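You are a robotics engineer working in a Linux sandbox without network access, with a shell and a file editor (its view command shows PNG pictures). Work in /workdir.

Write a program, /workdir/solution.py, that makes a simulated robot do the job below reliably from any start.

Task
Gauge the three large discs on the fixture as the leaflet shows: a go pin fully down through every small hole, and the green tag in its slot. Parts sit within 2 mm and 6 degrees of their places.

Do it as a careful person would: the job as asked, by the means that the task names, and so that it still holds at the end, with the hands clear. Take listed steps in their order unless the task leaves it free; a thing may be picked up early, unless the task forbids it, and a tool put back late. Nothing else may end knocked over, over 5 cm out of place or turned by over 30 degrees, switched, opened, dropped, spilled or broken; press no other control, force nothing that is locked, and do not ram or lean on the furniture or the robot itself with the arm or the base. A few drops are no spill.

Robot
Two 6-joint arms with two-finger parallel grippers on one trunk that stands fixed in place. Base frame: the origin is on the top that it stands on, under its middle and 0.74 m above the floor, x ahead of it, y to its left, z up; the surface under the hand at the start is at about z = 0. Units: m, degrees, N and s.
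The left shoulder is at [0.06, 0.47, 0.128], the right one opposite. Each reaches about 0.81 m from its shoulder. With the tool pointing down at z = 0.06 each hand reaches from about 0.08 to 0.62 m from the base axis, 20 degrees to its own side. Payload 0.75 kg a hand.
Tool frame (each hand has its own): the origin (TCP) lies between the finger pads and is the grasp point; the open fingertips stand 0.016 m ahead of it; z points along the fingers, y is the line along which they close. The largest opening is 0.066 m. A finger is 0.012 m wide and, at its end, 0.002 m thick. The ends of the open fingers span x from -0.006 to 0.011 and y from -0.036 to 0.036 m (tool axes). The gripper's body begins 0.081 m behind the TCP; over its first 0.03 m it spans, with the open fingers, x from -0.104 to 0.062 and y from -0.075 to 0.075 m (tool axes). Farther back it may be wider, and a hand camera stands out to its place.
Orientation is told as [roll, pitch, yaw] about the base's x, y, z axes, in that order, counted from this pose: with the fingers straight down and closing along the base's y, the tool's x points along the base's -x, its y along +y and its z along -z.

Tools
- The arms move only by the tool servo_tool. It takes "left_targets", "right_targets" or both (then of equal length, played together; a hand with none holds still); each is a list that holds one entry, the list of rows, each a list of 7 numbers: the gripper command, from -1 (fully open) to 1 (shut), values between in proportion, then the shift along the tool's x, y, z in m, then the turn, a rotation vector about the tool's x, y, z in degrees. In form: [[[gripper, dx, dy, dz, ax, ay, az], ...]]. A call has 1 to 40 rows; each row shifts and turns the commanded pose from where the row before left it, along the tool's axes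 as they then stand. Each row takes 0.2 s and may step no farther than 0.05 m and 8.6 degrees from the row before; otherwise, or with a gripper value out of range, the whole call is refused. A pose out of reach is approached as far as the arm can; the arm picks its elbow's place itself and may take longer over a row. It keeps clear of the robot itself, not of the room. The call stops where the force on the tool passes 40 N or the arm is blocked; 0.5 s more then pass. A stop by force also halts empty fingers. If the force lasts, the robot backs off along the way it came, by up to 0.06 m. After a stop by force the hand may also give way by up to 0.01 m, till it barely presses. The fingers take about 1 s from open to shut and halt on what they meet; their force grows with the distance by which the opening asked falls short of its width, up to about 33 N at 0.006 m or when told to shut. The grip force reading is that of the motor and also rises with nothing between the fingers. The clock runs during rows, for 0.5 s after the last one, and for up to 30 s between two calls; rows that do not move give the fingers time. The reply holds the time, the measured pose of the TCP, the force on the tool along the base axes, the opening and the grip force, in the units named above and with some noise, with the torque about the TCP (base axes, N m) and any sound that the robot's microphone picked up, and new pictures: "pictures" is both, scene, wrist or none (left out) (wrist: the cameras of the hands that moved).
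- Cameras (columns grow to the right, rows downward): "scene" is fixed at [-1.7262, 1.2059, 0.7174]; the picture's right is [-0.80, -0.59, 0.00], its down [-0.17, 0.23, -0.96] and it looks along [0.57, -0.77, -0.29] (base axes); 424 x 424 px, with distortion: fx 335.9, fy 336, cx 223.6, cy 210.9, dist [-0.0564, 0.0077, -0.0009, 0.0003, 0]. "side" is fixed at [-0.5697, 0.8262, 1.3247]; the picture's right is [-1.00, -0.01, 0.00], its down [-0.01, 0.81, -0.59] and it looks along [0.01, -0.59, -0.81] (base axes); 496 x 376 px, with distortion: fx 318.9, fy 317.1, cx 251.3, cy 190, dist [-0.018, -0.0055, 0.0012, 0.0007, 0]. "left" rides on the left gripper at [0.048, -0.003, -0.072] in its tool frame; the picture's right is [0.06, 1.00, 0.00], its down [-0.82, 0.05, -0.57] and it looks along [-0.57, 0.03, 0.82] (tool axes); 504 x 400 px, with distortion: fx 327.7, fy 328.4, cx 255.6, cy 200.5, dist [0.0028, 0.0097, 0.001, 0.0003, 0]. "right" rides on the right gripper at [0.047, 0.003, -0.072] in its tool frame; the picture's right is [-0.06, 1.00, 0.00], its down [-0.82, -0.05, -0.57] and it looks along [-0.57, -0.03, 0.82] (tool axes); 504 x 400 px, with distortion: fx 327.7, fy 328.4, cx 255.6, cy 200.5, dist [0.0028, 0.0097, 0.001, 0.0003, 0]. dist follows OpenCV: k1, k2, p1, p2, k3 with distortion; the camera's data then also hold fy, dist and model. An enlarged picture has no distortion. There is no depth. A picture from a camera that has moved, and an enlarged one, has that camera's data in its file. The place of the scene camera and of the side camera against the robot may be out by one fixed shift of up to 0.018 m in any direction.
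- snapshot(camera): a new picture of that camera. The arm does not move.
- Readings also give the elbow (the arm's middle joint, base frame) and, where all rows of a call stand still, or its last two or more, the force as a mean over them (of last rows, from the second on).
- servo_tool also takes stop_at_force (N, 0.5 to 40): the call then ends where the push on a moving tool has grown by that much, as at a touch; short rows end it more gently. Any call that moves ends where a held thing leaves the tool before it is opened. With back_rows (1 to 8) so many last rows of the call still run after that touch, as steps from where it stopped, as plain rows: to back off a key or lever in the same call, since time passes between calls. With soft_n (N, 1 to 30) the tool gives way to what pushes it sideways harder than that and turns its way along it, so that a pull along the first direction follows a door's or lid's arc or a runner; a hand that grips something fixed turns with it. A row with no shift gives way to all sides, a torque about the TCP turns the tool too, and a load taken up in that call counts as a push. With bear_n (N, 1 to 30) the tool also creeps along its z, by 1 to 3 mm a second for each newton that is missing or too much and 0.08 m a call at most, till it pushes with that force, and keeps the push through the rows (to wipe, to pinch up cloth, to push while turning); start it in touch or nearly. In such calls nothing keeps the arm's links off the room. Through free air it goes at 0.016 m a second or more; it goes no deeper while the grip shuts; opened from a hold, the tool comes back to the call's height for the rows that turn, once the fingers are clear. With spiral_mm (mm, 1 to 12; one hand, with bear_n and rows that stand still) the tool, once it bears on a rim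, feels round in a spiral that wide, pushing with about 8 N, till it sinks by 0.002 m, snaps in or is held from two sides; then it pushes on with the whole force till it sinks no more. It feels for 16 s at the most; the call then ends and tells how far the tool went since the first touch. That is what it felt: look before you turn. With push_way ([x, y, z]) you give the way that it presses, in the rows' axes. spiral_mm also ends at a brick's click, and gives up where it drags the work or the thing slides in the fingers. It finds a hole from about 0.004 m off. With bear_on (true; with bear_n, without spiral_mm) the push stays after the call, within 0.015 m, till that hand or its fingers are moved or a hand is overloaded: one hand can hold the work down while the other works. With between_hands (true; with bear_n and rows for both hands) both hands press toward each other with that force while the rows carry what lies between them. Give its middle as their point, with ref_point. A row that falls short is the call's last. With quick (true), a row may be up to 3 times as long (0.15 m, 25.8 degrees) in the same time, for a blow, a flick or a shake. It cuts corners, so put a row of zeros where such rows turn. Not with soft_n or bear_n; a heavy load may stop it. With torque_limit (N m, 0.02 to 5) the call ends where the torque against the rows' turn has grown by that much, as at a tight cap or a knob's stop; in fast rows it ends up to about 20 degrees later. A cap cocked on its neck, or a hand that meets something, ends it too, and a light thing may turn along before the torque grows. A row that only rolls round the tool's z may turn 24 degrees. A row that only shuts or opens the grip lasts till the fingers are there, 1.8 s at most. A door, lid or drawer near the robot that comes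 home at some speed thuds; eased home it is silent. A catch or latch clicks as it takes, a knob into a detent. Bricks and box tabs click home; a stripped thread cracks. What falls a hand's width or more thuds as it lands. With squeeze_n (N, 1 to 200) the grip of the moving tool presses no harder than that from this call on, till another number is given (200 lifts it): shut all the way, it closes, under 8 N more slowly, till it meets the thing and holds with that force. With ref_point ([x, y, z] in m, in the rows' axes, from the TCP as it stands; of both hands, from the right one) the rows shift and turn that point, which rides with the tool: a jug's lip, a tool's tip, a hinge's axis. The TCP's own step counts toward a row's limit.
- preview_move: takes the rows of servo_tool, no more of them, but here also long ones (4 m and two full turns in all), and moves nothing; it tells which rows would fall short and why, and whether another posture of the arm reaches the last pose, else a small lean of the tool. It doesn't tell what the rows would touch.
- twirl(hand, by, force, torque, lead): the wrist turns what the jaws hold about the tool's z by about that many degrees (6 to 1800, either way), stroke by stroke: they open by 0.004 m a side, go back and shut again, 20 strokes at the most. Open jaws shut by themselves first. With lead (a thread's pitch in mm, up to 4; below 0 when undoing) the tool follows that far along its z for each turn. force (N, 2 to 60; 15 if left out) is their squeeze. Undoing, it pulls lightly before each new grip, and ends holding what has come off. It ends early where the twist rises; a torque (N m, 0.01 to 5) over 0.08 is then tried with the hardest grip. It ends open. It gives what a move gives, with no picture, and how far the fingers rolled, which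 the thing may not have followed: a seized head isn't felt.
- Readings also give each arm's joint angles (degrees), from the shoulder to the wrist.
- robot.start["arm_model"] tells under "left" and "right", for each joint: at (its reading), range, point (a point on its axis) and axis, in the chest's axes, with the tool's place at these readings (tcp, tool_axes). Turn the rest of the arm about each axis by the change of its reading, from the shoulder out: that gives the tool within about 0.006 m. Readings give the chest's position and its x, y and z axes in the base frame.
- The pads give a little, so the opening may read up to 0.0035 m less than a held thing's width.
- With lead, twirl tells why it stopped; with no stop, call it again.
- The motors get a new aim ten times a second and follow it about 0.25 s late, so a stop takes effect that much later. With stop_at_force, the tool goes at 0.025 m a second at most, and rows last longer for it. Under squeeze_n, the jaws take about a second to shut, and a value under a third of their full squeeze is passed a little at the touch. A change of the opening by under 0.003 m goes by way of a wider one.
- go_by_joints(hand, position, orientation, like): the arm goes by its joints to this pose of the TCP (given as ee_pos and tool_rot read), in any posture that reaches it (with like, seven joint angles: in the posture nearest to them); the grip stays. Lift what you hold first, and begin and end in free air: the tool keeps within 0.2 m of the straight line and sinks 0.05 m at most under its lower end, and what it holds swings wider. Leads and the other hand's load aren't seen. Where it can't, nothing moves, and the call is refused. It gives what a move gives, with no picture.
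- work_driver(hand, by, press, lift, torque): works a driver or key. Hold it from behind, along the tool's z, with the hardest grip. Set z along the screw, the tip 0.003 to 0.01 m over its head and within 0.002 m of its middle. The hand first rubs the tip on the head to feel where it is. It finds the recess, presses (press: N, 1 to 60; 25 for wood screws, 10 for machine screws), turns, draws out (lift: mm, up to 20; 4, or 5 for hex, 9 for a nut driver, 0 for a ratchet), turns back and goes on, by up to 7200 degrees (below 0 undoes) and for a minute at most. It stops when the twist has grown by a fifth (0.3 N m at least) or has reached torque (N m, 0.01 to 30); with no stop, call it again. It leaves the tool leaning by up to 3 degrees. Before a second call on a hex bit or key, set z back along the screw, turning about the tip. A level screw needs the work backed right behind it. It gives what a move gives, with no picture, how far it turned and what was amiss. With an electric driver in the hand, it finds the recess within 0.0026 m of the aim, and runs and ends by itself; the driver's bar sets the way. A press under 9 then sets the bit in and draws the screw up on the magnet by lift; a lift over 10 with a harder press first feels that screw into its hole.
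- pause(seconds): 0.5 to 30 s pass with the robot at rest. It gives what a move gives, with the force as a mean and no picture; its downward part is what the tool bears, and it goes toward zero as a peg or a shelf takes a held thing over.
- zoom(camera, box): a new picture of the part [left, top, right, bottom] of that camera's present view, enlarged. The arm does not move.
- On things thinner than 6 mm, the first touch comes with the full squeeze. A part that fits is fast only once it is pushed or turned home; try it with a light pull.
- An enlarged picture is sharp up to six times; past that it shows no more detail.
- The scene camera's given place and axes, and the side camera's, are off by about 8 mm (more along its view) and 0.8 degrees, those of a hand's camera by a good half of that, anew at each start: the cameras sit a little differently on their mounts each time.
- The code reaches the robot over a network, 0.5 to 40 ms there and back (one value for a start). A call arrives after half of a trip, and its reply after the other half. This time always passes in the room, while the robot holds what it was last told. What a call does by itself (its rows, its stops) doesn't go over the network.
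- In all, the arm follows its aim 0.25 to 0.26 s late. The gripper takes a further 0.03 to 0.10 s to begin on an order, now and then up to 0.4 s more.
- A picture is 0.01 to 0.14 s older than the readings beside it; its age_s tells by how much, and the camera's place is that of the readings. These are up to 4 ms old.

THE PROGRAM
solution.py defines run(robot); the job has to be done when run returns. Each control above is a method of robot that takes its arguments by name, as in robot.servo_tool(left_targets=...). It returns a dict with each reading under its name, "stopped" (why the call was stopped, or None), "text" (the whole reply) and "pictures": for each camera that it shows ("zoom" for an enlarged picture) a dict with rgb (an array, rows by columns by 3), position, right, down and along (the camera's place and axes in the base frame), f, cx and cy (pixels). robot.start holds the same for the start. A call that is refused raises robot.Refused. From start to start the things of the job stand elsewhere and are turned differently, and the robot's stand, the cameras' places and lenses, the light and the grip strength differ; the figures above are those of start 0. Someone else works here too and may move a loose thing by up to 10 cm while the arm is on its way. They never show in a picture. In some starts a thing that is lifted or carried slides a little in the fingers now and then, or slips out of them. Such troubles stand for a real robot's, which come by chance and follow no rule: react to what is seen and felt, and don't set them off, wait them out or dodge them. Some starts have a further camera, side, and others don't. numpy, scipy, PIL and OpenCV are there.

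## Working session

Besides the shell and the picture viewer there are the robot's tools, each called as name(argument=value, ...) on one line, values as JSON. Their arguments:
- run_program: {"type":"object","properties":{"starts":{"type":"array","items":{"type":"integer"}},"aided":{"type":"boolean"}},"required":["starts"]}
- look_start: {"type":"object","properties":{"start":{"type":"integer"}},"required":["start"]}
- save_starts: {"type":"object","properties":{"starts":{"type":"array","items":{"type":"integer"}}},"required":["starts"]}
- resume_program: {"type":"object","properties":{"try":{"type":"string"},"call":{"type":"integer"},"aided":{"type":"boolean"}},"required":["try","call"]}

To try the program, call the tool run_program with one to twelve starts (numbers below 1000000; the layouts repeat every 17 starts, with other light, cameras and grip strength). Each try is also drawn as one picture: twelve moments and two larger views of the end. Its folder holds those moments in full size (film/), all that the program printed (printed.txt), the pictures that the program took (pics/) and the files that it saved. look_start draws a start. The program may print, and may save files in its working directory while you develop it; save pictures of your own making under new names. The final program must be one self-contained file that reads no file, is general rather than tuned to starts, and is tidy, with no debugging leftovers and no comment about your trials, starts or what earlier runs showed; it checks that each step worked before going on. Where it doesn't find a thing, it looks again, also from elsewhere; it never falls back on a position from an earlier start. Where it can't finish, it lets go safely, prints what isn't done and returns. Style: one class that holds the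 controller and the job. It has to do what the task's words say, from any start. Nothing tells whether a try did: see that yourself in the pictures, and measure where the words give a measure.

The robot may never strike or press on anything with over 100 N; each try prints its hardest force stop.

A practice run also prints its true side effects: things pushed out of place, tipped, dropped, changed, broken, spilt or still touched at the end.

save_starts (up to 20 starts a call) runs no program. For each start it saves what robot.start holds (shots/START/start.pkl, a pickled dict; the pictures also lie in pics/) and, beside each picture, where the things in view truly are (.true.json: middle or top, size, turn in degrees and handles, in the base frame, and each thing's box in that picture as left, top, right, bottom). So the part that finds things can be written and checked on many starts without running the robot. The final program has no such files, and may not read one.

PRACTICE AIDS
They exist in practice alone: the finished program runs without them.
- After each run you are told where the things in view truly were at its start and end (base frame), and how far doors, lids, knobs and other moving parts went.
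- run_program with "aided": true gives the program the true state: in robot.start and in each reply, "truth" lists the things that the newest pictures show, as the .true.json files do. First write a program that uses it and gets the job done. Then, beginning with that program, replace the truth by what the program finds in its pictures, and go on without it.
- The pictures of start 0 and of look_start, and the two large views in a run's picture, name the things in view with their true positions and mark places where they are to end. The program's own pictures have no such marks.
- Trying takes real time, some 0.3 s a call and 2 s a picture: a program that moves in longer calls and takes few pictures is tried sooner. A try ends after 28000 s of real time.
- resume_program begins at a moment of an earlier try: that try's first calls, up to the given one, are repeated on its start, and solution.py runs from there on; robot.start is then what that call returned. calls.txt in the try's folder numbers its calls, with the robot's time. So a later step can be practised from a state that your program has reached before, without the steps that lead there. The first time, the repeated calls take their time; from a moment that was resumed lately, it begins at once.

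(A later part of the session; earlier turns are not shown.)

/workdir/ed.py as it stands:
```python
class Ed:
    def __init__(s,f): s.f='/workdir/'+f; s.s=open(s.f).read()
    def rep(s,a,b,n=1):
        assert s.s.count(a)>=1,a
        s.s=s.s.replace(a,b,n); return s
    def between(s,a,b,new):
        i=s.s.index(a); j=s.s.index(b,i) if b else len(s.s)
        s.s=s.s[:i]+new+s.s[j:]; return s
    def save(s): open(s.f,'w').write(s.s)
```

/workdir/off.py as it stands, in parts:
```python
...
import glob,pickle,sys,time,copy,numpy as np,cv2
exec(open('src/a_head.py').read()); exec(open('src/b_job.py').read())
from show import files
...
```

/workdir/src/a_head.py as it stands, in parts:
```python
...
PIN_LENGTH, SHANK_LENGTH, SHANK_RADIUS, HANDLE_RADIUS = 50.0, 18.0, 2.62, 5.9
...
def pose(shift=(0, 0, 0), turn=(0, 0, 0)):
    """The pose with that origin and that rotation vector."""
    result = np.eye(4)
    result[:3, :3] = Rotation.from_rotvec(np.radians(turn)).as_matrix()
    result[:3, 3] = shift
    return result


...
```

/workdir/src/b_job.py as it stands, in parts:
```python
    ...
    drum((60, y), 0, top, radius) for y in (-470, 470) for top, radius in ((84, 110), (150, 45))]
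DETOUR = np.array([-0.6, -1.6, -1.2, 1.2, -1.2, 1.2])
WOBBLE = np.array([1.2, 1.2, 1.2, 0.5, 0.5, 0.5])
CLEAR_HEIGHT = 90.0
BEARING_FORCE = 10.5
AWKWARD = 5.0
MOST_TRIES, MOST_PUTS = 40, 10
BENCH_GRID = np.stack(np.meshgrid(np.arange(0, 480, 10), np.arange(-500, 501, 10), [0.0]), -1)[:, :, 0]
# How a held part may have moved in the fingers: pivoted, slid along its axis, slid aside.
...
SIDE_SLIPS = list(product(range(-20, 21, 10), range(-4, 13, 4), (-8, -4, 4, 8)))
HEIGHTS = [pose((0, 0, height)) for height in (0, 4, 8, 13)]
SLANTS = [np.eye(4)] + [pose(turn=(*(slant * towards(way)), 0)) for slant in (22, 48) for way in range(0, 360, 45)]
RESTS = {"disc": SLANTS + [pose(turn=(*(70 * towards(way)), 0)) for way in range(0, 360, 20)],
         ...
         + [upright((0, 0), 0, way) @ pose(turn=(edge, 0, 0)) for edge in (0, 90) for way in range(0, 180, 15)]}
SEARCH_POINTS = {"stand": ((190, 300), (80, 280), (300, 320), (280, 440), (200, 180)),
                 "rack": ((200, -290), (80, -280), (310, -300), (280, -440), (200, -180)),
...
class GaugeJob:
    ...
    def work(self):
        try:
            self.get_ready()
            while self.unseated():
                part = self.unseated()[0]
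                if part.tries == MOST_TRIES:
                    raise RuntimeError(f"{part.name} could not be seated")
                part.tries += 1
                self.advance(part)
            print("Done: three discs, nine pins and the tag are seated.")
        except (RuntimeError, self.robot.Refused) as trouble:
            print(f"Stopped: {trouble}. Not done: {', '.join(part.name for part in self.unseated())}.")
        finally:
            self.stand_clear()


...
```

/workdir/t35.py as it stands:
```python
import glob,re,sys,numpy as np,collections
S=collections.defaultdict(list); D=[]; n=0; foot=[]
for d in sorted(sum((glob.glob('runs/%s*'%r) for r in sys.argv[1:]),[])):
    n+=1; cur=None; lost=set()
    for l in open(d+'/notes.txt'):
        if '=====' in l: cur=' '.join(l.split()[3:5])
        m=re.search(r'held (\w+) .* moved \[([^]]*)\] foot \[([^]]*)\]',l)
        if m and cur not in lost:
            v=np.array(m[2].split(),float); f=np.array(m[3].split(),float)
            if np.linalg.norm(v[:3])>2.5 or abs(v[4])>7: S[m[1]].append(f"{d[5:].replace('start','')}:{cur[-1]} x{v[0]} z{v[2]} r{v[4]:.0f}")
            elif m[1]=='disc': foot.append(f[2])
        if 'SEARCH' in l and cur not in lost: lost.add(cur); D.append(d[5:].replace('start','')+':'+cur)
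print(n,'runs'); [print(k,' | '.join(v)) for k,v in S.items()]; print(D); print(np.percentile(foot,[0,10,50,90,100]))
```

run_program(starts=[300,301,302,303,304,305,306,307,308,309,310,311], aided=true)

```text
start 300: the program ran to its end; ended at 588 s after 491 calls; force stops 0; side effects: none; picture: runs/031_start300/film.png
truly, at the start (base frame, m): gauged tag middle [0.217, 0.283, 0.041], turned -92.0 degrees; large flange disc middle [0.144, 0.363, 0.027], turned -40.0 degrees; go pin middle [0.027, -0.234, 0.03], turned -91.0 degrees; large flange disc middle [0.142, 0.283, 0.027], turned 23.0 degrees; go pin middle [0.063, -0.235, 0.03], turned -91.0 degrees; large flange disc middle [0.219, 0.361, 0.027], turned -84.0 degrees; go pin middle [0.099, -0.236, 0.03], turned -91.0 degrees; leaflet middle [0.404, 0.073, 0.133], turned -91.0 degrees; gauge fixture middle [0.158, -0.01, 0.02], turned -90.0 degrees; disc stand middle [0.178, 0.322, 0.016], turned -92.0 degrees
truly, at the end (base frame, m): gauged tag middle [0.168, -0.123, 0.048], turned -90.0 degrees; large flange disc middle [0.158, 0.02, 0.035], turned -120.0 degrees; go pin middle [0.174, -0.06, 0.044], turned -70.0 degrees; large flange disc middle [0.158, -0.06, 0.035], turned 0.0 degrees; go pin middle [0.15, -0.046, 0.044], turned -20.0 degrees; large flange disc middle [0.158, 0.1, 0.035], turned -120.0 degrees; go pin middle [0.15, -0.073, 0.044], turned -100.0 degrees; disc stand middle [0.178, 0.322, 0.016], turned -92.0 degrees; thumb nut middle [0.228, 0.605, 0.008], turned -90.0 degrees; pin rack middle [0.063, -0.27, 0.009], turned -91.0 degrees; gearbox cover middle [0.133, 0.635, 0.008], turned -86.0 degrees; thumb nut middle [0.228, 0.67, 0.008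], turned -90.0 degrees; leaflet middle [0.404, 0.073, 0.133], turned -91.0 degrees; ring gear middle [0.228, 0.78, 0.009], turned -98.0 degrees; ring gear middle [0.128, 0.78, 0.009], turned -84.0 degrees; gauge fixture middle [0.158, -0.01, 0.02], turned -90.0 degrees
Done: three discs, nine pins and the tag are seated.
tries [3, 2, 2, 2, 3, 2, 2, 2, 3, 2, 2, 2, 2]
calls 491 pictures 118 time 587.7

start 301: the program ran to its end; ended at 608 s after 501 calls; force stops 0; side effects: none; picture: runs/031_start301/film.png
truly, at the start (base frame, m): gauged tag middle [0.074, 0.2, 0.041], turned -123.0 degrees; large flange disc middle [0.01, 0.239, 0.027], turned -8.0 degrees; pin rack middle [0.128, -0.314, 0.009], turned -82.0 degrees; ring gear middle [0.228, 0.73, 0.009], turned -98.0 degrees
truly, at the end (base frame, m): gauged tag middle [0.168, -0.173, 0.048], turned -90.0 degrees; large flange disc middle [0.158, -0.11, 0.035], turned 0.0 degrees; go pin middle [0.174, -0.11, 0.044], turned 20.0 degrees; go pin middle [0.15, -0.123, 0.044], turned -120.0 degrees; go pin middle [0.15, -0.096, 0.044], turned -70.0 degrees; pin rack middle [0.129, -0.312, 0.009], turned -81.0 degrees; disc stand middle [0.062, 0.25, 0.016], turned -123.0 degrees; ring gear middle [0.228, 0.73, 0.009], turned -98.0 degrees; ring gear middle [0.128, 0.73, 0.009], turned -84.0 degrees; gauge fixture middle [0.158, -0.06, 0.02], turned -90.0 degrees; leaflet middle [0.414, 0.053, 0.133], turned -99.0 degrees
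Done: three discs, nine pins and the tag are seated.
tries [3, 2, 2, 2, 3, 2, 2, 2, 3, 2, 2, 2, 2]
calls 501 pictures 119 time 607.9

start 302: the program ran to its end; ended at 612 s after 502 calls; force stops 0; side effects: none; picture: runs/031_start302/film.png
truly, at the start (base frame, m): gauged tag middle [0.23, 0.218, 0.041], turned -84.0 degrees; large flange disc middle [0.147, 0.287, 0.027], turned -32.0 degrees; go pin middle [0.251, -0.322, 0.03], turned -94.0 degrees; go pin middle [0.249, -0.358, 0.03], turned -94.0 degrees; go pin middle [0.246, -0.394, 0.03], turned -94.0 degrees; large flange disc middle [0.156, 0.208, 0.027], turned 31.0 degrees; go pin middle [0.287, -0.325, 0.03], turned -94.0 degrees; go pin middle [0.285, -0.361, 0.03], turned -94.0 degrees; go pin middle [0.282, -0.397, 0.03], turned -94.0 degrees; large flange disc middle [0.222, 0.295, 0.027], turned -76.0 degrees; go pin middle [0.323, -0.328, 0.03], turned -94.0 degrees; go pin middle [0.32, -0.364, 0.03], turned -94.0 degrees; go pin middle [0.318, -0.399, 0.03], turned -94.0 degrees; thumb nut middle [0.328, 0.555, 0.008], turned -90.0 degrees; thumb nut middle [0.328, 0.62, 0.008], turned -90.0 degrees; gearbox cover middle [0.233, 0.585, 0.008], turned -86.0 degrees
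truly, at the end (base frame, m): gauged tag middle [0.268, -0.172, 0.048], turned -90.0 degrees; large flange disc middle [0.258, -0.03, 0.035], turned 0.0 degrees; large flange disc middle [0.258, -0.11, 0.035], turned 0.0 degrees; go pin middle [0.25, -0.096, 0.044], turned -19.0 degrees; large flange disc middle [0.258, 0.05, 0.035], turned -121.0 degrees; go pin middle [0.25, -0.123, 0.044], turned -101.0 degrees; go pin middle [0.274, -0.11, 0.044], turned -51.0 degrees; pin rack middle [0.285, -0.36, 0.009], turned -95.0 degrees; disc stand middle [0.187, 0.251, 0.016], turned -84.0 degrees; gearbox cover middle [0.233, 0.585, 0.008], turned -86.0 degrees; thumb nut middle [0.328, 0.555, 0.008], turned -90.0 degrees; thumb nut middle [0.328, 0.62, 0.008], turned -90.0 degrees; gauge fixture middle [0.258, -0.06, 0.02], turned -90.0 degrees
Done: three discs, nine pins and the tag are seated.
tries [3, 2, 2, 2, 3, 2, 2, 2, 3, 2, 2, 2, 2]
calls 502 pictures 119 time 612.3

start 303: the program ran to its end; ended at 660 s after 524 calls; force stops 0; side effects: none; picture: runs/031_start303/film.png
truly, at the start (base frame, m): gauged tag middle [0.256, 0.317, 0.041], turned -99.0 degrees; large flange disc middle [0.193, 0.405, 0.027], turned -47.0 degrees; go pin middle [0.228, -0.212, 0.03], turned -95.0 degrees; large flange disc middle [0.181, 0.326, 0.027], turned 16.0 degrees; go pin middle [0.264, -0.215, 0.03], turned -95.0 degrees; large flange disc middle [0.267, 0.394, 0.027], turned -91.0 degrees; go pin middle [0.3, -0.219, 0.03], turned -95.0 degrees; go pin middle [0.297, -0.254, 0.03], turned -95.0 degrees; leaflet middle [0.437, 0.062, 0.133], turned -88.0 degrees; pin rack middle [0.261, -0.251, 0.009], turned -95.0 degrees;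 gauge fixture middle [0.158, 0.04, 0.02], turned -90.0 degrees; disc stand middle [0.222, 0.36, 0.016], turned -99.0 degrees
truly, at the end (base frame, m): gauged tag middle [0.168, -0.073, 0.048], turned -90.0 degrees; large flange disc middle [0.158, 0.07, 0.035], turned -121.0 degrees; go pin middle [0.15, 0.056, 0.044], turned -50.0 degrees; large flange disc middle [0.158, -0.01, 0.035], turned 0.0 degrees; go pin middle [0.174, -0.01, 0.044], turned -9.0 degrees; large flange disc middle [0.158, 0.15, 0.035], turned -120.0 degrees; go pin middle [0.15, -0.023, 0.044], turned -100.0 degrees; disc stand middle [0.222, 0.36, 0.016], turned -99.0 degrees; pin rack middle [0.261, -0.252, 0.009], turned -95.0 degrees; thumb nut middle [0.228, 0.655, 0.008], turned -90.0 degrees; gearbox cover middle [0.133, 0.685, 0.008], turned -86.0 degrees; gauge fixture middle [0.158, 0.04, 0.02], turned -90.0 degrees; leaflet middle [0.437, 0.062, 0.133], turned -88.0 degrees
Done: three discs, nine pins and the tag are seated.
tries [3, 2, 2, 2, 3, 2, 2, 2, 3, 2, 2, 2, 3]
calls 524 pictures 123 time 660.4

start 304: the program ran to its end; ended at 631 s after 513 calls; force stops 0; side effects: none; picture: runs/031_start304/film.png
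truly, at the start (base frame, m): gauged tag middle [0.232, 0.272, 0.041], turned -86.0 degrees; large flange disc middle [0.151, 0.345, 0.027], turned -34.0 degrees; large flange disc middle [0.157, 0.265, 0.027], turned 29.0 degrees; go pin middle [0.153, -0.201, 0.03], turned -92.0 degrees; large flange disc middle [0.226, 0.35, 0.027], turned -78.0 degrees; go pin middle [0.189, -0.202, 0.03], turned -92.0 degrees; leaflet middle [0.461, -0.048, 0.133], turned -80.0 degrees; gauge fixture middle [0.258, -0.01, 0.02], turned -90.0 degrees; disc stand middle [0.189, 0.307, 0.016], turned -86.0 degrees; pin rack middle [0.152, -0.237, 0.009], turned -92.0 degrees
truly, at the end (base frame, m): gauged tag middle [0.268, -0.123, 0.048], turned -90.0 degrees; large flange disc middle [0.258, 0.02, 0.035], turned 0.0 degrees; large flange disc middle [0.258, -0.06, 0.035], turned 0.0 degrees; go pin middle [0.274, -0.06, 0.044], turned -18.0 degrees; go pin middle [0.274, 0.02, 0.044], turned -21.0 degrees; go pin middle [0.274, 0.1, 0.044], turned -7.0 degrees; large flange disc middle [0.258, 0.1, 0.035], turned -120.0 degrees; go pin middle [0.25, -0.073, 0.044], turned -61.0 degrees; disc stand middle [0.19, 0.307, 0.016], turned -86.0 degrees; pin rack middle [0.155, -0.239, 0.009], turned -91.0 degrees; thumb nut middle [0.328, 0.605, 0.008], turned -90.0 degrees; gearbox cover middle [0.233, 0.635, 0.008], turned -86.0 degrees; thumb nut middle [0.328, 0.67, 0.008], turned -90.0 degrees; ring gear middle [0.228, 0.78, 0.009], turned -84.0 degrees; ring gear middle [0.328, 0.78, 0.009], turned -98.0 degrees; gauge fixture middle [0.258, -0.01, 0.02], turned -90.0 degrees
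Done: three discs, nine pins and the tag are seated.
tries [3, 2, 2, 2, 3, 2, 2, 2, 3, 2, 2, 2, 2]
calls 513 pictures 118 time 631.2

start 305: the program ran to its end; ended at 617 s after 516 calls; force stops 0; side effects: none; picture: runs/031_start305/film.png
truly, at the start (base frame, m): gauged tag middle [0.111, 0.266, 0.041], turned -67.0 degrees; large flange disc middle [0.012, 0.309, 0.027], turned -15.0 degrees; large flange disc middle [0.042, 0.235, 0.027], turned 48.0 degrees; large flange disc middle [0.081, 0.338, 0.027], turned -59.0 degrees; pin rack middle [0.089, -0.273, 0.009], turned -116.0 degrees; leaflet middle [0.396, -0.018, 0.133], turned -99.0 degrees; gearbox cover middle [0.083, 0.635, 0.008], turned -86.0 degrees; ring gear middle [0.178, 0.78, 0.009], turned -98.0 degrees
truly, at the end (base frame, m): gauged tag middle [0.118, -0.123, 0.048], turned -90.0 degrees; large flange disc middle [0.108, 0.02, 0.035], turned 0.0 degrees; go pin middle [0.1, -0.074, 0.044], turned -159.0 degrees; large flange disc middle [0.108, -0.06, 0.035], turned 120.0 degrees; go pin middle [0.124, -0.06, 0.044], turned -110.0 degrees; large flange disc middle [0.108, 0.1, 0.035], turned 0.0 degrees; pin rack middle [0.09, -0.272, 0.009], turned -116.0 degrees; disc stand middle [0.06, 0.286, 0.016], turned -67.0 degrees; gearbox cover middle [0.083, 0.635, 0.008], turned -86.0 degrees; ring gear middle [0.178, 0.78, 0.009], turned -98.0 degrees; leaflet middle [0.396, -0.018, 0.133], turned -99.0 degrees; ring gear middle [0.078, 0.78, 0.009], turned -84.0 degrees
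Done: three discs, nine pins and the tag are seated.
tries [4, 2, 2, 2, 4, 2, 2, 2, 3, 2, 2, 2, 2]
calls 516 pictures 127 time 616.7

start 306: the program ran to its end; ended at 712 s after 551 calls; force stops 0; side effects: none; picture: runs/031_start306/film.png
truly, at the start (base frame, m): gauged tag middle [0.199, 0.208, 0.041], turned -102.0 degrees; large flange disc middle [0.142, 0.3, 0.027], turned -50.0 degrees; go pin middle [0.177, -0.358, 0.03], turned -124.0 degrees; large flange disc middle [0.125, 0.221, 0.027], turned 13.0 degrees; go pin middle [0.247, -0.319, 0.03], turned -124.0 degrees; go pin middle [0.207, -0.378, 0.03], turned -124.0 degrees; large flange disc middle [0.215, 0.284, 0.027], turned -94.0 degrees; go pin middle [0.277, -0.339, 0.03], turned -124.0 degrees; go pin middle [0.257, -0.369, 0.03], turned -124.0 degrees; go pin middle [0.236, -0.399, 0.03], turned -124.0 degrees; pin rack middle [0.227, -0.348, 0.009], turned -124.0 degrees; thumb nut middle [0.278, 0.555, 0.008], turned -90.0 degrees; leaflet middle [0.463, -0.185, 0.133], turned -92.0 degrees; thumb nut middle [0.278, 0.62, 0.008], turned -90.0 degrees; gearbox cover middle [0.183, 0.585, 0.008], turned -86.0 degrees; ring gear middle [0.278, 0.73, 0.009], turned -98.0 degrees
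truly, at the end (base frame, m): gauged tag middle [0.218, -0.173, 0.048], turned -90.0 degrees; large flange disc middle [0.208, -0.03, 0.035], turned -120.0 degrees; go pin middle [0.2, 0.064, 0.044], turned -70.0 degrees; large flange disc middle [0.208, -0.11, 0.035], turned 0.0 degrees; go pin middle [0.224, -0.11, 0.044], turned -10.0 degrees; go pin middle [0.224, 0.05, 0.044], turned -40.0 degrees; large flange disc middle [0.208, 0.05, 0.035], turned -120.0 degrees; go pin middle [0.2, -0.123, 0.044], turned -122.0 degrees; go pin middle [0.2, 0.037, 0.044], turned -150.0 degrees; pin rack middle [0.228, -0.348, 0.009], turned -124.0 degrees; disc stand middle [0.168, 0.253, 0.016], turned -102.0 degrees; thumb nut middle [0.278, 0.555, 0.008], turned -90.0 degrees; gearbox cover middle [0.183, 0.585, 0.008], turned -86.0 degrees; thumb nut middle [0.278, 0.62, 0.008], turned -90.0 degrees; leaflet middle [0.463, -0.185, 0.133], turned -92.0 degrees; ring gear middle [0.178, 0.73, 0.009], turned -84.0 degrees
Done: three discs, nine pins and the tag are seated.
tries [3, 2, 2, 2, 3, 2, 2, 2, 3, 3, 2, 2, 2]
calls 551 pictures 123 time 711.8

start 307: the program ran to its end; ended at 693 s after 562 calls; force stops 0; side effects: none; picture: runs/031_start307/film.png
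truly, at the start (base frame, m): gauged tag middle [0.31, 0.251, 0.041], turned -76.0 degrees; large flange disc middle [0.219, 0.308, 0.027], turned -24.0 degrees; go pin middle [0.261, -0.289, 0.03], turned -68.0 degrees; go pin middle [0.275, -0.322, 0.03], turned -68.0 degrees; large flange disc middle [0.238, 0.231, 0.027], turned 39.0 degrees; go pin middle [0.282, -0.242, 0.03], turned -68.0 degrees; go pin middle [0.295, -0.276, 0.03], turned -68.0 degrees; go pin middle [0.308, -0.309, 0.03], turned -68.0 degrees; large flange disc middle [0.291, 0.327, 0.027], turned -68.0 degrees; go pin middle [0.315, -0.229, 0.03], turned -68.0 degrees; go pin middle [0.328, -0.263, 0.03], turned -68.0 degrees; go pin middle [0.342, -0.296, 0.03], turned -68.0 degrees; leaflet middle [0.513, -0.001, 0.133], turned -95.0 degrees; pin rack middle [0.295, -0.276, 0.009], turned -68.0 degrees; gauge fixture middle [0.258, -0.01, 0.02], turned -90.0 degrees; disc stand middle [0.262, 0.278, 0.016], turned -76.0 degrees
truly, at the end (base frame, m): gauged tag middle [0.268, -0.123, 0.048], turned -90.0 degrees; large flange disc middle [0.258, 0.02, 0.035], turned 0.0 degrees; large flange disc middle [0.258, -0.06, 0.035], turned 0.0 degrees; large flange disc middle [0.258, 0.1, 0.035], turned -120.0 degrees; go pin middle [0.25, -0.073, 0.044], turned -20.0 degrees; go pin middle [0.274, -0.06, 0.044], turned -39.0 degrees; disc stand middle [0.262, 0.278, 0.016], turned -76.0 degrees; pin rack middle [0.295, -0.275, 0.009], turned -69.0 degrees; thumb nut middle [0.328, 0.605, 0.008], turned -90.0 degrees; gearbox cover middle [0.233, 0.635, 0.008], turned -86.0 degrees; thumb nut middle [0.328, 0.67, 0.008], turned -90.0 degrees; ring gear middle [0.228, 0.78, 0.009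], turned -84.0 degrees; ring gear middle [0.328, 0.78, 0.009], turned -98.0 degrees; gauge fixture middle [0.258, -0.01, 0.02], turned -90.0 degrees
Done: three discs, nine pins and the tag are seated.
tries [5, 4, 2, 2, 3, 2, 2, 2, 3, 2, 2, 2, 2]
calls 562 pictures 133 time 693.3

start 308: the program ran to its end; ended at 616 s after 507 calls; force stops 0; side effects: none; picture: runs/031_start308/film.png
truly, at the start (base frame, m): gauged tag middle [0.338, 0.274, 0.041], turned -80.0 degrees; large flange disc middle [0.25, 0.338, 0.027], turned -28.0 degrees; large flange disc middle [0.264, 0.259, 0.027], turned 35.0 degrees; large flange disc middle [0.324, 0.351, 0.027], turned -72.0 degrees; gauge fixture middle [0.308, -0.01, 0.02], turned -90.0 degrees; leaflet middle [0.564, 0.083, 0.133], turned -92.0 degrees; disc stand middle [0.292, 0.305, 0.016], turned -80.0 degrees; pin rack middle [0.206, -0.269, 0.009], turned -98.0 degrees
truly, at the end (base frame, m): gauged tag middle [0.318, -0.123, 0.048], turned -90.0 degrees; large flange disc middle [0.308, 0.02, 0.035], turned -120.0 degrees; large flange disc middle [0.308, -0.06, 0.035], turned 0.0 degrees; large flange disc middle [0.308, 0.1, 0.035], turned -120.0 degrees; go pin middle [0.3, -0.073, 0.044], turned -110.0 degrees; disc stand middle [0.292, 0.305, 0.016], turned -80.0 degrees; pin rack middle [0.207, -0.269, 0.009], turned -98.0 degrees; gearbox cover middle [0.283, 0.635, 0.008], turned -86.0 degrees; thumb nut middle [0.378, 0.605, 0.008], turned -90.0 degrees; thumb nut middle [0.378, 0.67, 0.008], turned -90.0 degrees; ring gear middle [0.278, 0.78, 0.009], turned -84.0 degrees; ring gear middle [0.378, 0.78, 0.009], turned -98.0 degrees; gauge fixture middle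 [0.308, -0.01, 0.02], turned -90.0 degrees
Done: three discs, nine pins and the tag are seated.
tries [3, 2, 2, 2, 3, 2, 2, 2, 3, 2, 2, 2, 2]
calls 507 pictures 118 time 615.6

start 309: the program ran to its end; ended at 615 s after 502 calls; force stops 0; side effects: none; picture: runs/031_start309/film.png
truly, at the start (base frame, m): gauged tag middle [0.259, 0.24, 0.041], turned -84.0 degrees; large flange disc middle [0.177, 0.311, 0.027], turned -32.0 degrees; large flange disc middle [0.185, 0.231, 0.027], turned 31.0 degrees; go pin middle [0.331, -0.281, 0.03], turned -99.0 degrees; go pin middle [0.326, -0.316, 0.03], turned -99.0 degrees; go pin middle [0.321, -0.352, 0.03], turned -99.0 degrees; large flange disc middle [0.252, 0.318, 0.027], turned -76.0 degrees; go pin middle [0.367, -0.286, 0.03], turned -99.0 degrees; go pin middle [0.362, -0.322, 0.03], turned -99.0 degrees; go pin middle [0.356, -0.357, 0.03], turned -99.0 degrees; leaflet middle [0.489, 0.081, 0.133], turned -80.0 degrees; gauge fixture middle [0.258, -0.01, 0.02], turned -90.0 degrees; pin rack middle [0.326, -0.316, 0.009], turned -99.0 degrees; disc stand middle [0.216, 0.274, 0.016], turned -84.0 degrees
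truly, at the end (base frame, m): gauged tag middle [0.268, -0.124, 0.048], turned -90.0 degrees; large flange disc middle [0.258, -0.06, 0.035], turned 0.0 degrees; large flange disc middle [0.258, 0.1, 0.035], turned -120.0 degrees; go pin middle [0.25, -0.074, 0.044], turned -36.0 degrees; disc stand middle [0.215, 0.274, 0.016], turned -85.0 degrees; pin rack middle [0.326, -0.316, 0.009], turned -99.0 degrees; gearbox cover middle [0.233, 0.635, 0.008], turned -86.0 degrees; ring gear middle [0.228, 0.78, 0.009], turned -84.0 degrees; gauge fixture middle [0.258, -0.01, 0.02], turned -90.0 degrees; ring gear middle [0.328, 0.78, 0.009], turned -98.0 degrees; leaflet middle [0.489, 0.081, 0.133], turned -80.0 degrees
Done: three discs, nine pins and the tag are seated.
tries [3, 2, 2, 2, 3, 2, 2, 2, 3, 2, 2, 2, 2]
calls 502 pictures 117 time 615.4

start 310: the program ran to its end; ended at 581 s after 488 calls; force stops 0; side effects: none; picture: runs/031_start310/film.png
truly, at the start (base frame, m): gauged tag middle [0.251, 0.26, 0.041], turned -94.0 degrees; large flange disc middle [0.181, 0.344, 0.027], turned -42.0 degrees; large flange disc middle [0.176, 0.264, 0.027], turned 21.0 degrees; large flange disc middle [0.256, 0.338, 0.027], turned -86.0 degrees; leaflet middle [0.495, 0.11, 0.133], turned -97.0 degrees; gauge fixture middle [0.308, 0.04, 0.02], turned -90.0 degrees; pin rack middle [0.183, -0.244, 0.009], turned -125.0 degrees; disc stand middle [0.213, 0.301, 0.016], turned -94.0 degrees
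truly, at the end (base frame, m): gauged tag middle [0.318, -0.073, 0.048], turned -90.0 degrees; large flange disc middle [0.308, 0.07, 0.035], turned -120.0 degrees; go pin middle [0.3, -0.023, 0.044], turned -98.0 degrees; large flange disc middle [0.308, -0.01, 0.035], turned 0.0 degrees; large flange disc middle [0.308, 0.15, 0.035], turned -120.0 degrees; disc stand middle [0.213, 0.301, 0.016], turned -94.0 degrees; pin rack middle [0.184, -0.244, 0.009], turned -125.0 degrees; gearbox cover middle [0.283, 0.685, 0.008], turned -86.0 degrees; thumb nut middle [0.378, 0.655, 0.008], turned -90.0 degrees; leaflet middle [0.495, 0.11, 0.133], turned -97.0 degrees; gauge fixture middle [0.308, 0.04, 0.02], turned -90.0 degrees
Done: three discs, nine pins and the tag are seated.
tries [3, 2, 2, 2, 3, 2, 2, 2, 3, 2, 2, 2, 2]
calls 488 pictures 118 time 581.3

start 311: the program ran to its end; ended at 602 s after 495 calls; force stops 0; side effects: none; picture: runs/031_start311/film.png
truly, at the start (base frame, m): gauged tag middle [0.294, 0.259, 0.041], turned -83.0 degrees; large flange disc middle [0.21, 0.328, 0.027], turned -31.0 degrees; go pin middle [0.303, -0.257, 0.03], turned -99.0 degrees; go pin middle [0.297, -0.292, 0.03], turned -99.0 degrees; go pin middle [0.291, -0.328, 0.03], turned -99.0 degrees; large flange disc middle [0.219, 0.248, 0.027], turned 32.0 degrees; go pin middle [0.338, -0.263, 0.03], turned -99.0 degrees; go pin middle [0.332, -0.298, 0.03], turned -99.0 degrees; go pin middle [0.327, -0.334, 0.03], turned -99.0 degrees; large flange disc middle [0.284, 0.337, 0.027], turned -75.0 degrees; go pin middle [0.374, -0.269, 0.03], turned -99.0 degrees; go pin middle [0.368, -0.304, 0.03], turned -99.0 degrees; go pin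 middle [0.362, -0.34, 0.03], turned -99.0 degrees; gauge fixture middle [0.308, -0.01, 0.02], turned -90.0 degrees; leaflet middle [0.566, 0.0, 0.133], turned -99.0 degrees; disc stand middle [0.249, 0.292, 0.016], turned -83.0 degrees
truly, at the end (base frame, m): gauged tag middle [0.318, -0.123, 0.048], turned -90.0 degrees; large flange disc middle [0.308, 0.02, 0.035], turned -120.0 degrees; large flange disc middle [0.308, -0.06, 0.035], turned 0.0 degrees; large flange disc middle [0.308, 0.1, 0.035], turned -119.0 degrees; go pin middle [0.3, -0.074, 0.044], turned -50.0 degrees; disc stand middle [0.249, 0.292, 0.016], turned -83.0 degrees; pin rack middle [0.334, -0.299, 0.009], turned -100.0 degrees; gearbox cover middle [0.283, 0.635, 0.008], turned -86.0 degrees; ring gear middle [0.278, 0.78, 0.009], turned -84.0 degrees; gauge fixture middle [0.308, -0.01, 0.02], turned -90.0 degrees
Done: three discs, nine pins and the tag are seated.
tries [3, 2, 2, 2, 3, 2, 2, 2, 3, 2, 2, 2, 2]
calls 495 pictures 119 time 601.7
```

```bash
cd /workdir; python3 sm.py 031 | cut -c1-190 | sed -E "s/ease .* (\([^)]*\))$/ease ..\1/"; python3 t35.py 031
```

```text
## runs/031_start300
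   shares {'fixture': (0.81, 0.92), 'rack': (0.84, 0.88), 'stand': (0.87, 0.94), 'held': (0.81, 0.94), 'measure': (0.84, 0.98)} landings 50
## runs/031_start301
   shares {'fixture': (0.77, 0.92), 'rack': (0.81, 0.89), 'stand': (0.9, 0.95), 'held': (0.83, 0.92), 'measure': (0.85, 0.94)} landings 52
## runs/031_start302
   tag 1 [475 p116] held tag SLID 55 null 54 12 1.85 best 49 1 2.4 moved [-0.4 -0. 1. 0. 12.5 -0. ] foot [17. -0. 44.8] w 1.2
   tag 1 [483 p118] held tag SLID 55 null 31 19 0.56 best 56 10 0.99 moved [-0. 0. -0.5 -0. -12.2 0. ] foot [8.9 0. 46.6] w 1.2
   shares {'fixture': (0.8, 0.93), 'rack': (0.79, 0.88), 'stand': (0.85, 0.93), 'held': (0.78, 0.92), 'measure': (0.86, 0.94)} landings 58
## runs/031_start303
   tag 1 [496 p118] ease ..(0.6 -0.9 13.8 F11)
   shares {'fixture': (0.75, 0.91), 'rack': (0.77, 0.83), 'stand': (0.84, 0.96), 'held': (0.83, 0.92), 'measure': (0.91, 0.96)} landings 67
## runs/031_start304
   disc 2 [189 p48] held disc SLID 55 null 247 26 3.2 best 249 24 1.32 moved [0.3 0.1 -0.8 0. -0.9 -0.2] foot [3.3 0.1 8.3] w 42.8
   shares {'fixture': (0.77, 0.91), 'rack': (0.83, 0.9), 'stand': (0.83, 0.93), 'held': (0.85, 0.93), 'measure': (0.85, 0.96)} landings 75
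## runs/031_start305
   disc 1 [44 p17] ease ..(-0.4 1.2 9.8 F13)
   disc 1 [49 p19] held disc SLID 55 null 268 15 85.82 best 272 12 4.67 moved [-2. 0.1 4.6 -0.2 -1.1 0.2] foot [-0.6 0.1 13.8] w 43.0
   disc 2 [203 p55] ease ..(-0.1 1.0 9.1 F14)
   disc 2 [208 p57] held disc SLID 155 null 265 10 22.34 best 265 10 14.44 moved [2.2 0. 0.8 0.2 -1.6 -0.5] foot [3.9 0. 9.9] w 42.7
   pin 6 [318 p82] held pin SLID 155 null 97 23 9.02 best 102 13 14.97 moved [0.3 -0. -0.1 -0.2 -0.4 0.1] foot [21.1 0.1 38. ] w 10.4
   disc 3 [354 p91] held disc SLID 55 null 269 22 79.49 best 269 21 4.1 moved [-0.6 -0. 5. -0.2 -0.4 0.2] foot [2.4 -0. 14.5] w 42.7
   shares {'fixture': (0.81, 0.92), 'rack': (0.82, 0.88), 'stand': (0.87, 0.94), 'held': (0.81, 0.92), 'measure': (0.81, 0.94)} landings 46
## runs/031_start306
   disc 2 [198 p49] held disc SLID 155 null 252 18 37.87 best 254 17 0.62 moved [3.1 -0.1 0.1 -0.3 1.5 -1. ] foot [6.2 -0.1 9.7] w 42.9
   pin 7 [400 p94] ease ..(-1.7 -0.1 18.8 F11)
   tag 1 [531 p122] held tag SLID 55 null 40 26 1.62 best 59 7 2.65 moved [1.8 0. 1.5 -0. 3.2 0. ] foot [10.7 0. 47.1] w 1.3
   shares {'fixture': (0.67, 0.88), 'rack': (0.72, 0.8), 'stand': (0.87, 0.93), 'held': (0.75, 0.9), 'measure': (0.83, 0.95)} landings 96
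## runs/031_start307
   pin 1 [82 p25] ease ..(0.2 2.2 17.8 F11)
   pin 5 [317 p80] held pin SLID 55 null 55 51 2.86 best 113 7 1.78 moved [1.9 0.1 3.4 -0.3 1.4 0.2] foot [20.6 0.3 41.5] w 10.5
   shares {'fixture': (0.74, 0.92), 'rack': (0.8, 0.87), 'stand': (0.88, 0.95), 'held': (0.81, 0.92), 'measure': (0.86, 0.96)} landings 73
## runs/031_start308
   shares {'fixture': (0.75, 0.92), 'rack': (0.82, 0.89), 'stand': (0.85, 0.95), 'held': (0.83, 0.93), 'measure': (0.84, 0.98)} landings 62
## runs/031_start309
   shares {'fixture': (0.79, 0.9), 'rack': (0.8, 0.87), 'stand': (0.88, 0.96), 'held': (0.8, 0.93), 'measure': (0.87, 0.96)} landings 58
## runs/031_start310
   disc 2 [185 p48] held disc SLID 155 null 59 218 6.17 best 250 15 0.84 moved [3.2 -0. 0.4 -0.2 0.5 -1.6] foot [5.5 -0. 9.1] w 42.9
   shares {'fixture': (0.81, 0.92), 'rack': (0.84, 0.9), 'stand': (0.88, 0.95), 'held': (0.8, 0.93), 'measure': (0.71, 0.94)} landings 41
## runs/031_start311
   shares {'fixture': (0.75, 0.87), 'rack': (0.78, 0.83), 'stand': (0.89, 0.96), 'held': (0.8, 0.91), 'measure': (0.83, 0.96)} landings 45
12 runs
tag 031_302:1 x-0.4 z1.0 r12 | 031_302:1 x-0.0 z-0.5 r-12
disc 031_305:1 x-2.0 z4.6 r-1 | 031_305:3 x-0.6 z5.0 r-0 | 031_306:2 x3.1 z0.1 r2 | 031_310:2 x3.2 z0.4 r0
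pin 031_307:5 x1.9 z3.4 r1
[]
[ 7.7   7.93  8.5   9.6  14.5 ]
```

```bash
cd /workdir && python3 - <<'E'
from ed import Ed
e=Ed('src/b_job.py')
e.rep("except (RuntimeError, self.robot.Refused) as trouble:","except (RuntimeError, ValueError, cv2.error, self.robot.Refused) as trouble:")
e.save()
E
cat src/a_head.py src/b_job.py > solution.py; awk 'length>120{print FILENAME":"FNR": "length": "$0}' src/a_head.py src/b_job.py; python3 -m pyflakes solution.py 2>&1 | head; python3 - <<'E'
import ast,re,collections
s=open('/workdir/solution.py').read(); t=ast.parse(s)
names=[n.name for n in ast.walk(t) if isinstance(n,ast.FunctionDef)]+[x.id for n in t.body if isinstance(n,ast.Assign) for x in ast.walk(n.targets[0]) if isinstance(x,ast.Name)]+[k.arg for n in ast.walk(t) if isinstance(n,ast.Call) and getattr(n.func,'id','')=='SimpleNamespace' for k in n.keywords]
print('used once:',[n for n in set(names) if len(re.findall(r'\b'+n+r'\b',s))<2]); print(len(s.splitlines()))
E
```

```text
src/a_head.py:212: 126:           "pin": np.vstack([ring((0, 0), z, HANDLE_RADIUS, count=12)[:, :3] for z in (SHANK_LENGTH + 0.7, PIN_LENGTH - 0.3)]),
src/b_job.py:46: 122:          "tag": [slant @ upright((0, 0), 0, way) @ pose(turn=(0, 90, 0)) for slant in SLANTS for way in range(0, 180, 15)]
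src/b_job.py:465: 124:         """Get the bearings in these views, and mask the known parts; of a disc only the bore, as another may lean on it."""
python3.13: No module named pyflakes
used once: ['__init__', 'run']
1364
```

```bash
cd /workdir && python3 - <<'E'
from ed import Ed
Ed('src/a_head.py').rep('''count=12)[:, :3] for z in (SHANK_LENGTH + 0.7''','''count=12)[:, :3]
                            for z in (SHANK_LENGTH + 0.7''').save()
e=Ed('src/b_job.py')
e.rep('''pose(turn=(0, 90, 0)) for slant in SLANTS for way''','''pose(turn=(0, 90, 0))
                 for slant in SLANTS for way''')
e.rep('''"""Get the bearings in these views, and mask the known parts; of a disc only the bore, as another may lean on it."""''','''"""Get the bearings and mask the known parts; of a disc only the bore, as another may lean on it."""''')
e.rep('''DETOUR = np.array([-0.6, -1.6, -1.2, 1.2, -1.2, 1.2])
WOBBLE = np.array([1.2, 1.2, 1.2, 0.5, 0.5, 0.5])
CLEAR_HEIGHT = 90.0
BEARING_FORCE = 10.5
AWKWARD = 5.0
MOST_TRIES, MOST_PUTS = 40, 10
''','''DETOUR = np.array([-0.6, -1.6, -1.2, 1.2, -1.2, 1.2])  # where each joint comes from when the arm lands
WOBBLE = np.array([1.2, 1.2, 1.2, 0.5, 0.5, 0.5])  # the hand's error that changes from place to place
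CLEAR_HEIGHT = 90.0  # over all things on the stations
BEARING_FORCE = 10.5  # N; more than friction alone shows
AWKWARD = 5.0  # the cost past which a grip won't do for seating
MOST_TRIES, MOST_PUTS = 40, 10  # for one part, and with one grip
''')
e.rep('''HEIGHTS = [pose((0, 0, height))''','''# How high a part may stick in its seat.
HEIGHTS = [pose((0, 0, height))''')
e.rep('''SLANTS = [np.eye(4)]''','''# The ways in which a fallen part may come to rest.
SLANTS = [np.eye(4)]''')
e.rep('''SEARCH_POINTS = {''','''# Where to aim the camera: the stand is on the left of the bench, the rack on the right, the fixture between them.
SEARCH_POINTS = {''')
e.save()
E
cat src/a_head.py src/b_job.py > solution.py; awk 'length>120' solution.py; python3 -c "import solution" && cp solution.py final_1.py
```

```text
(no output)
```

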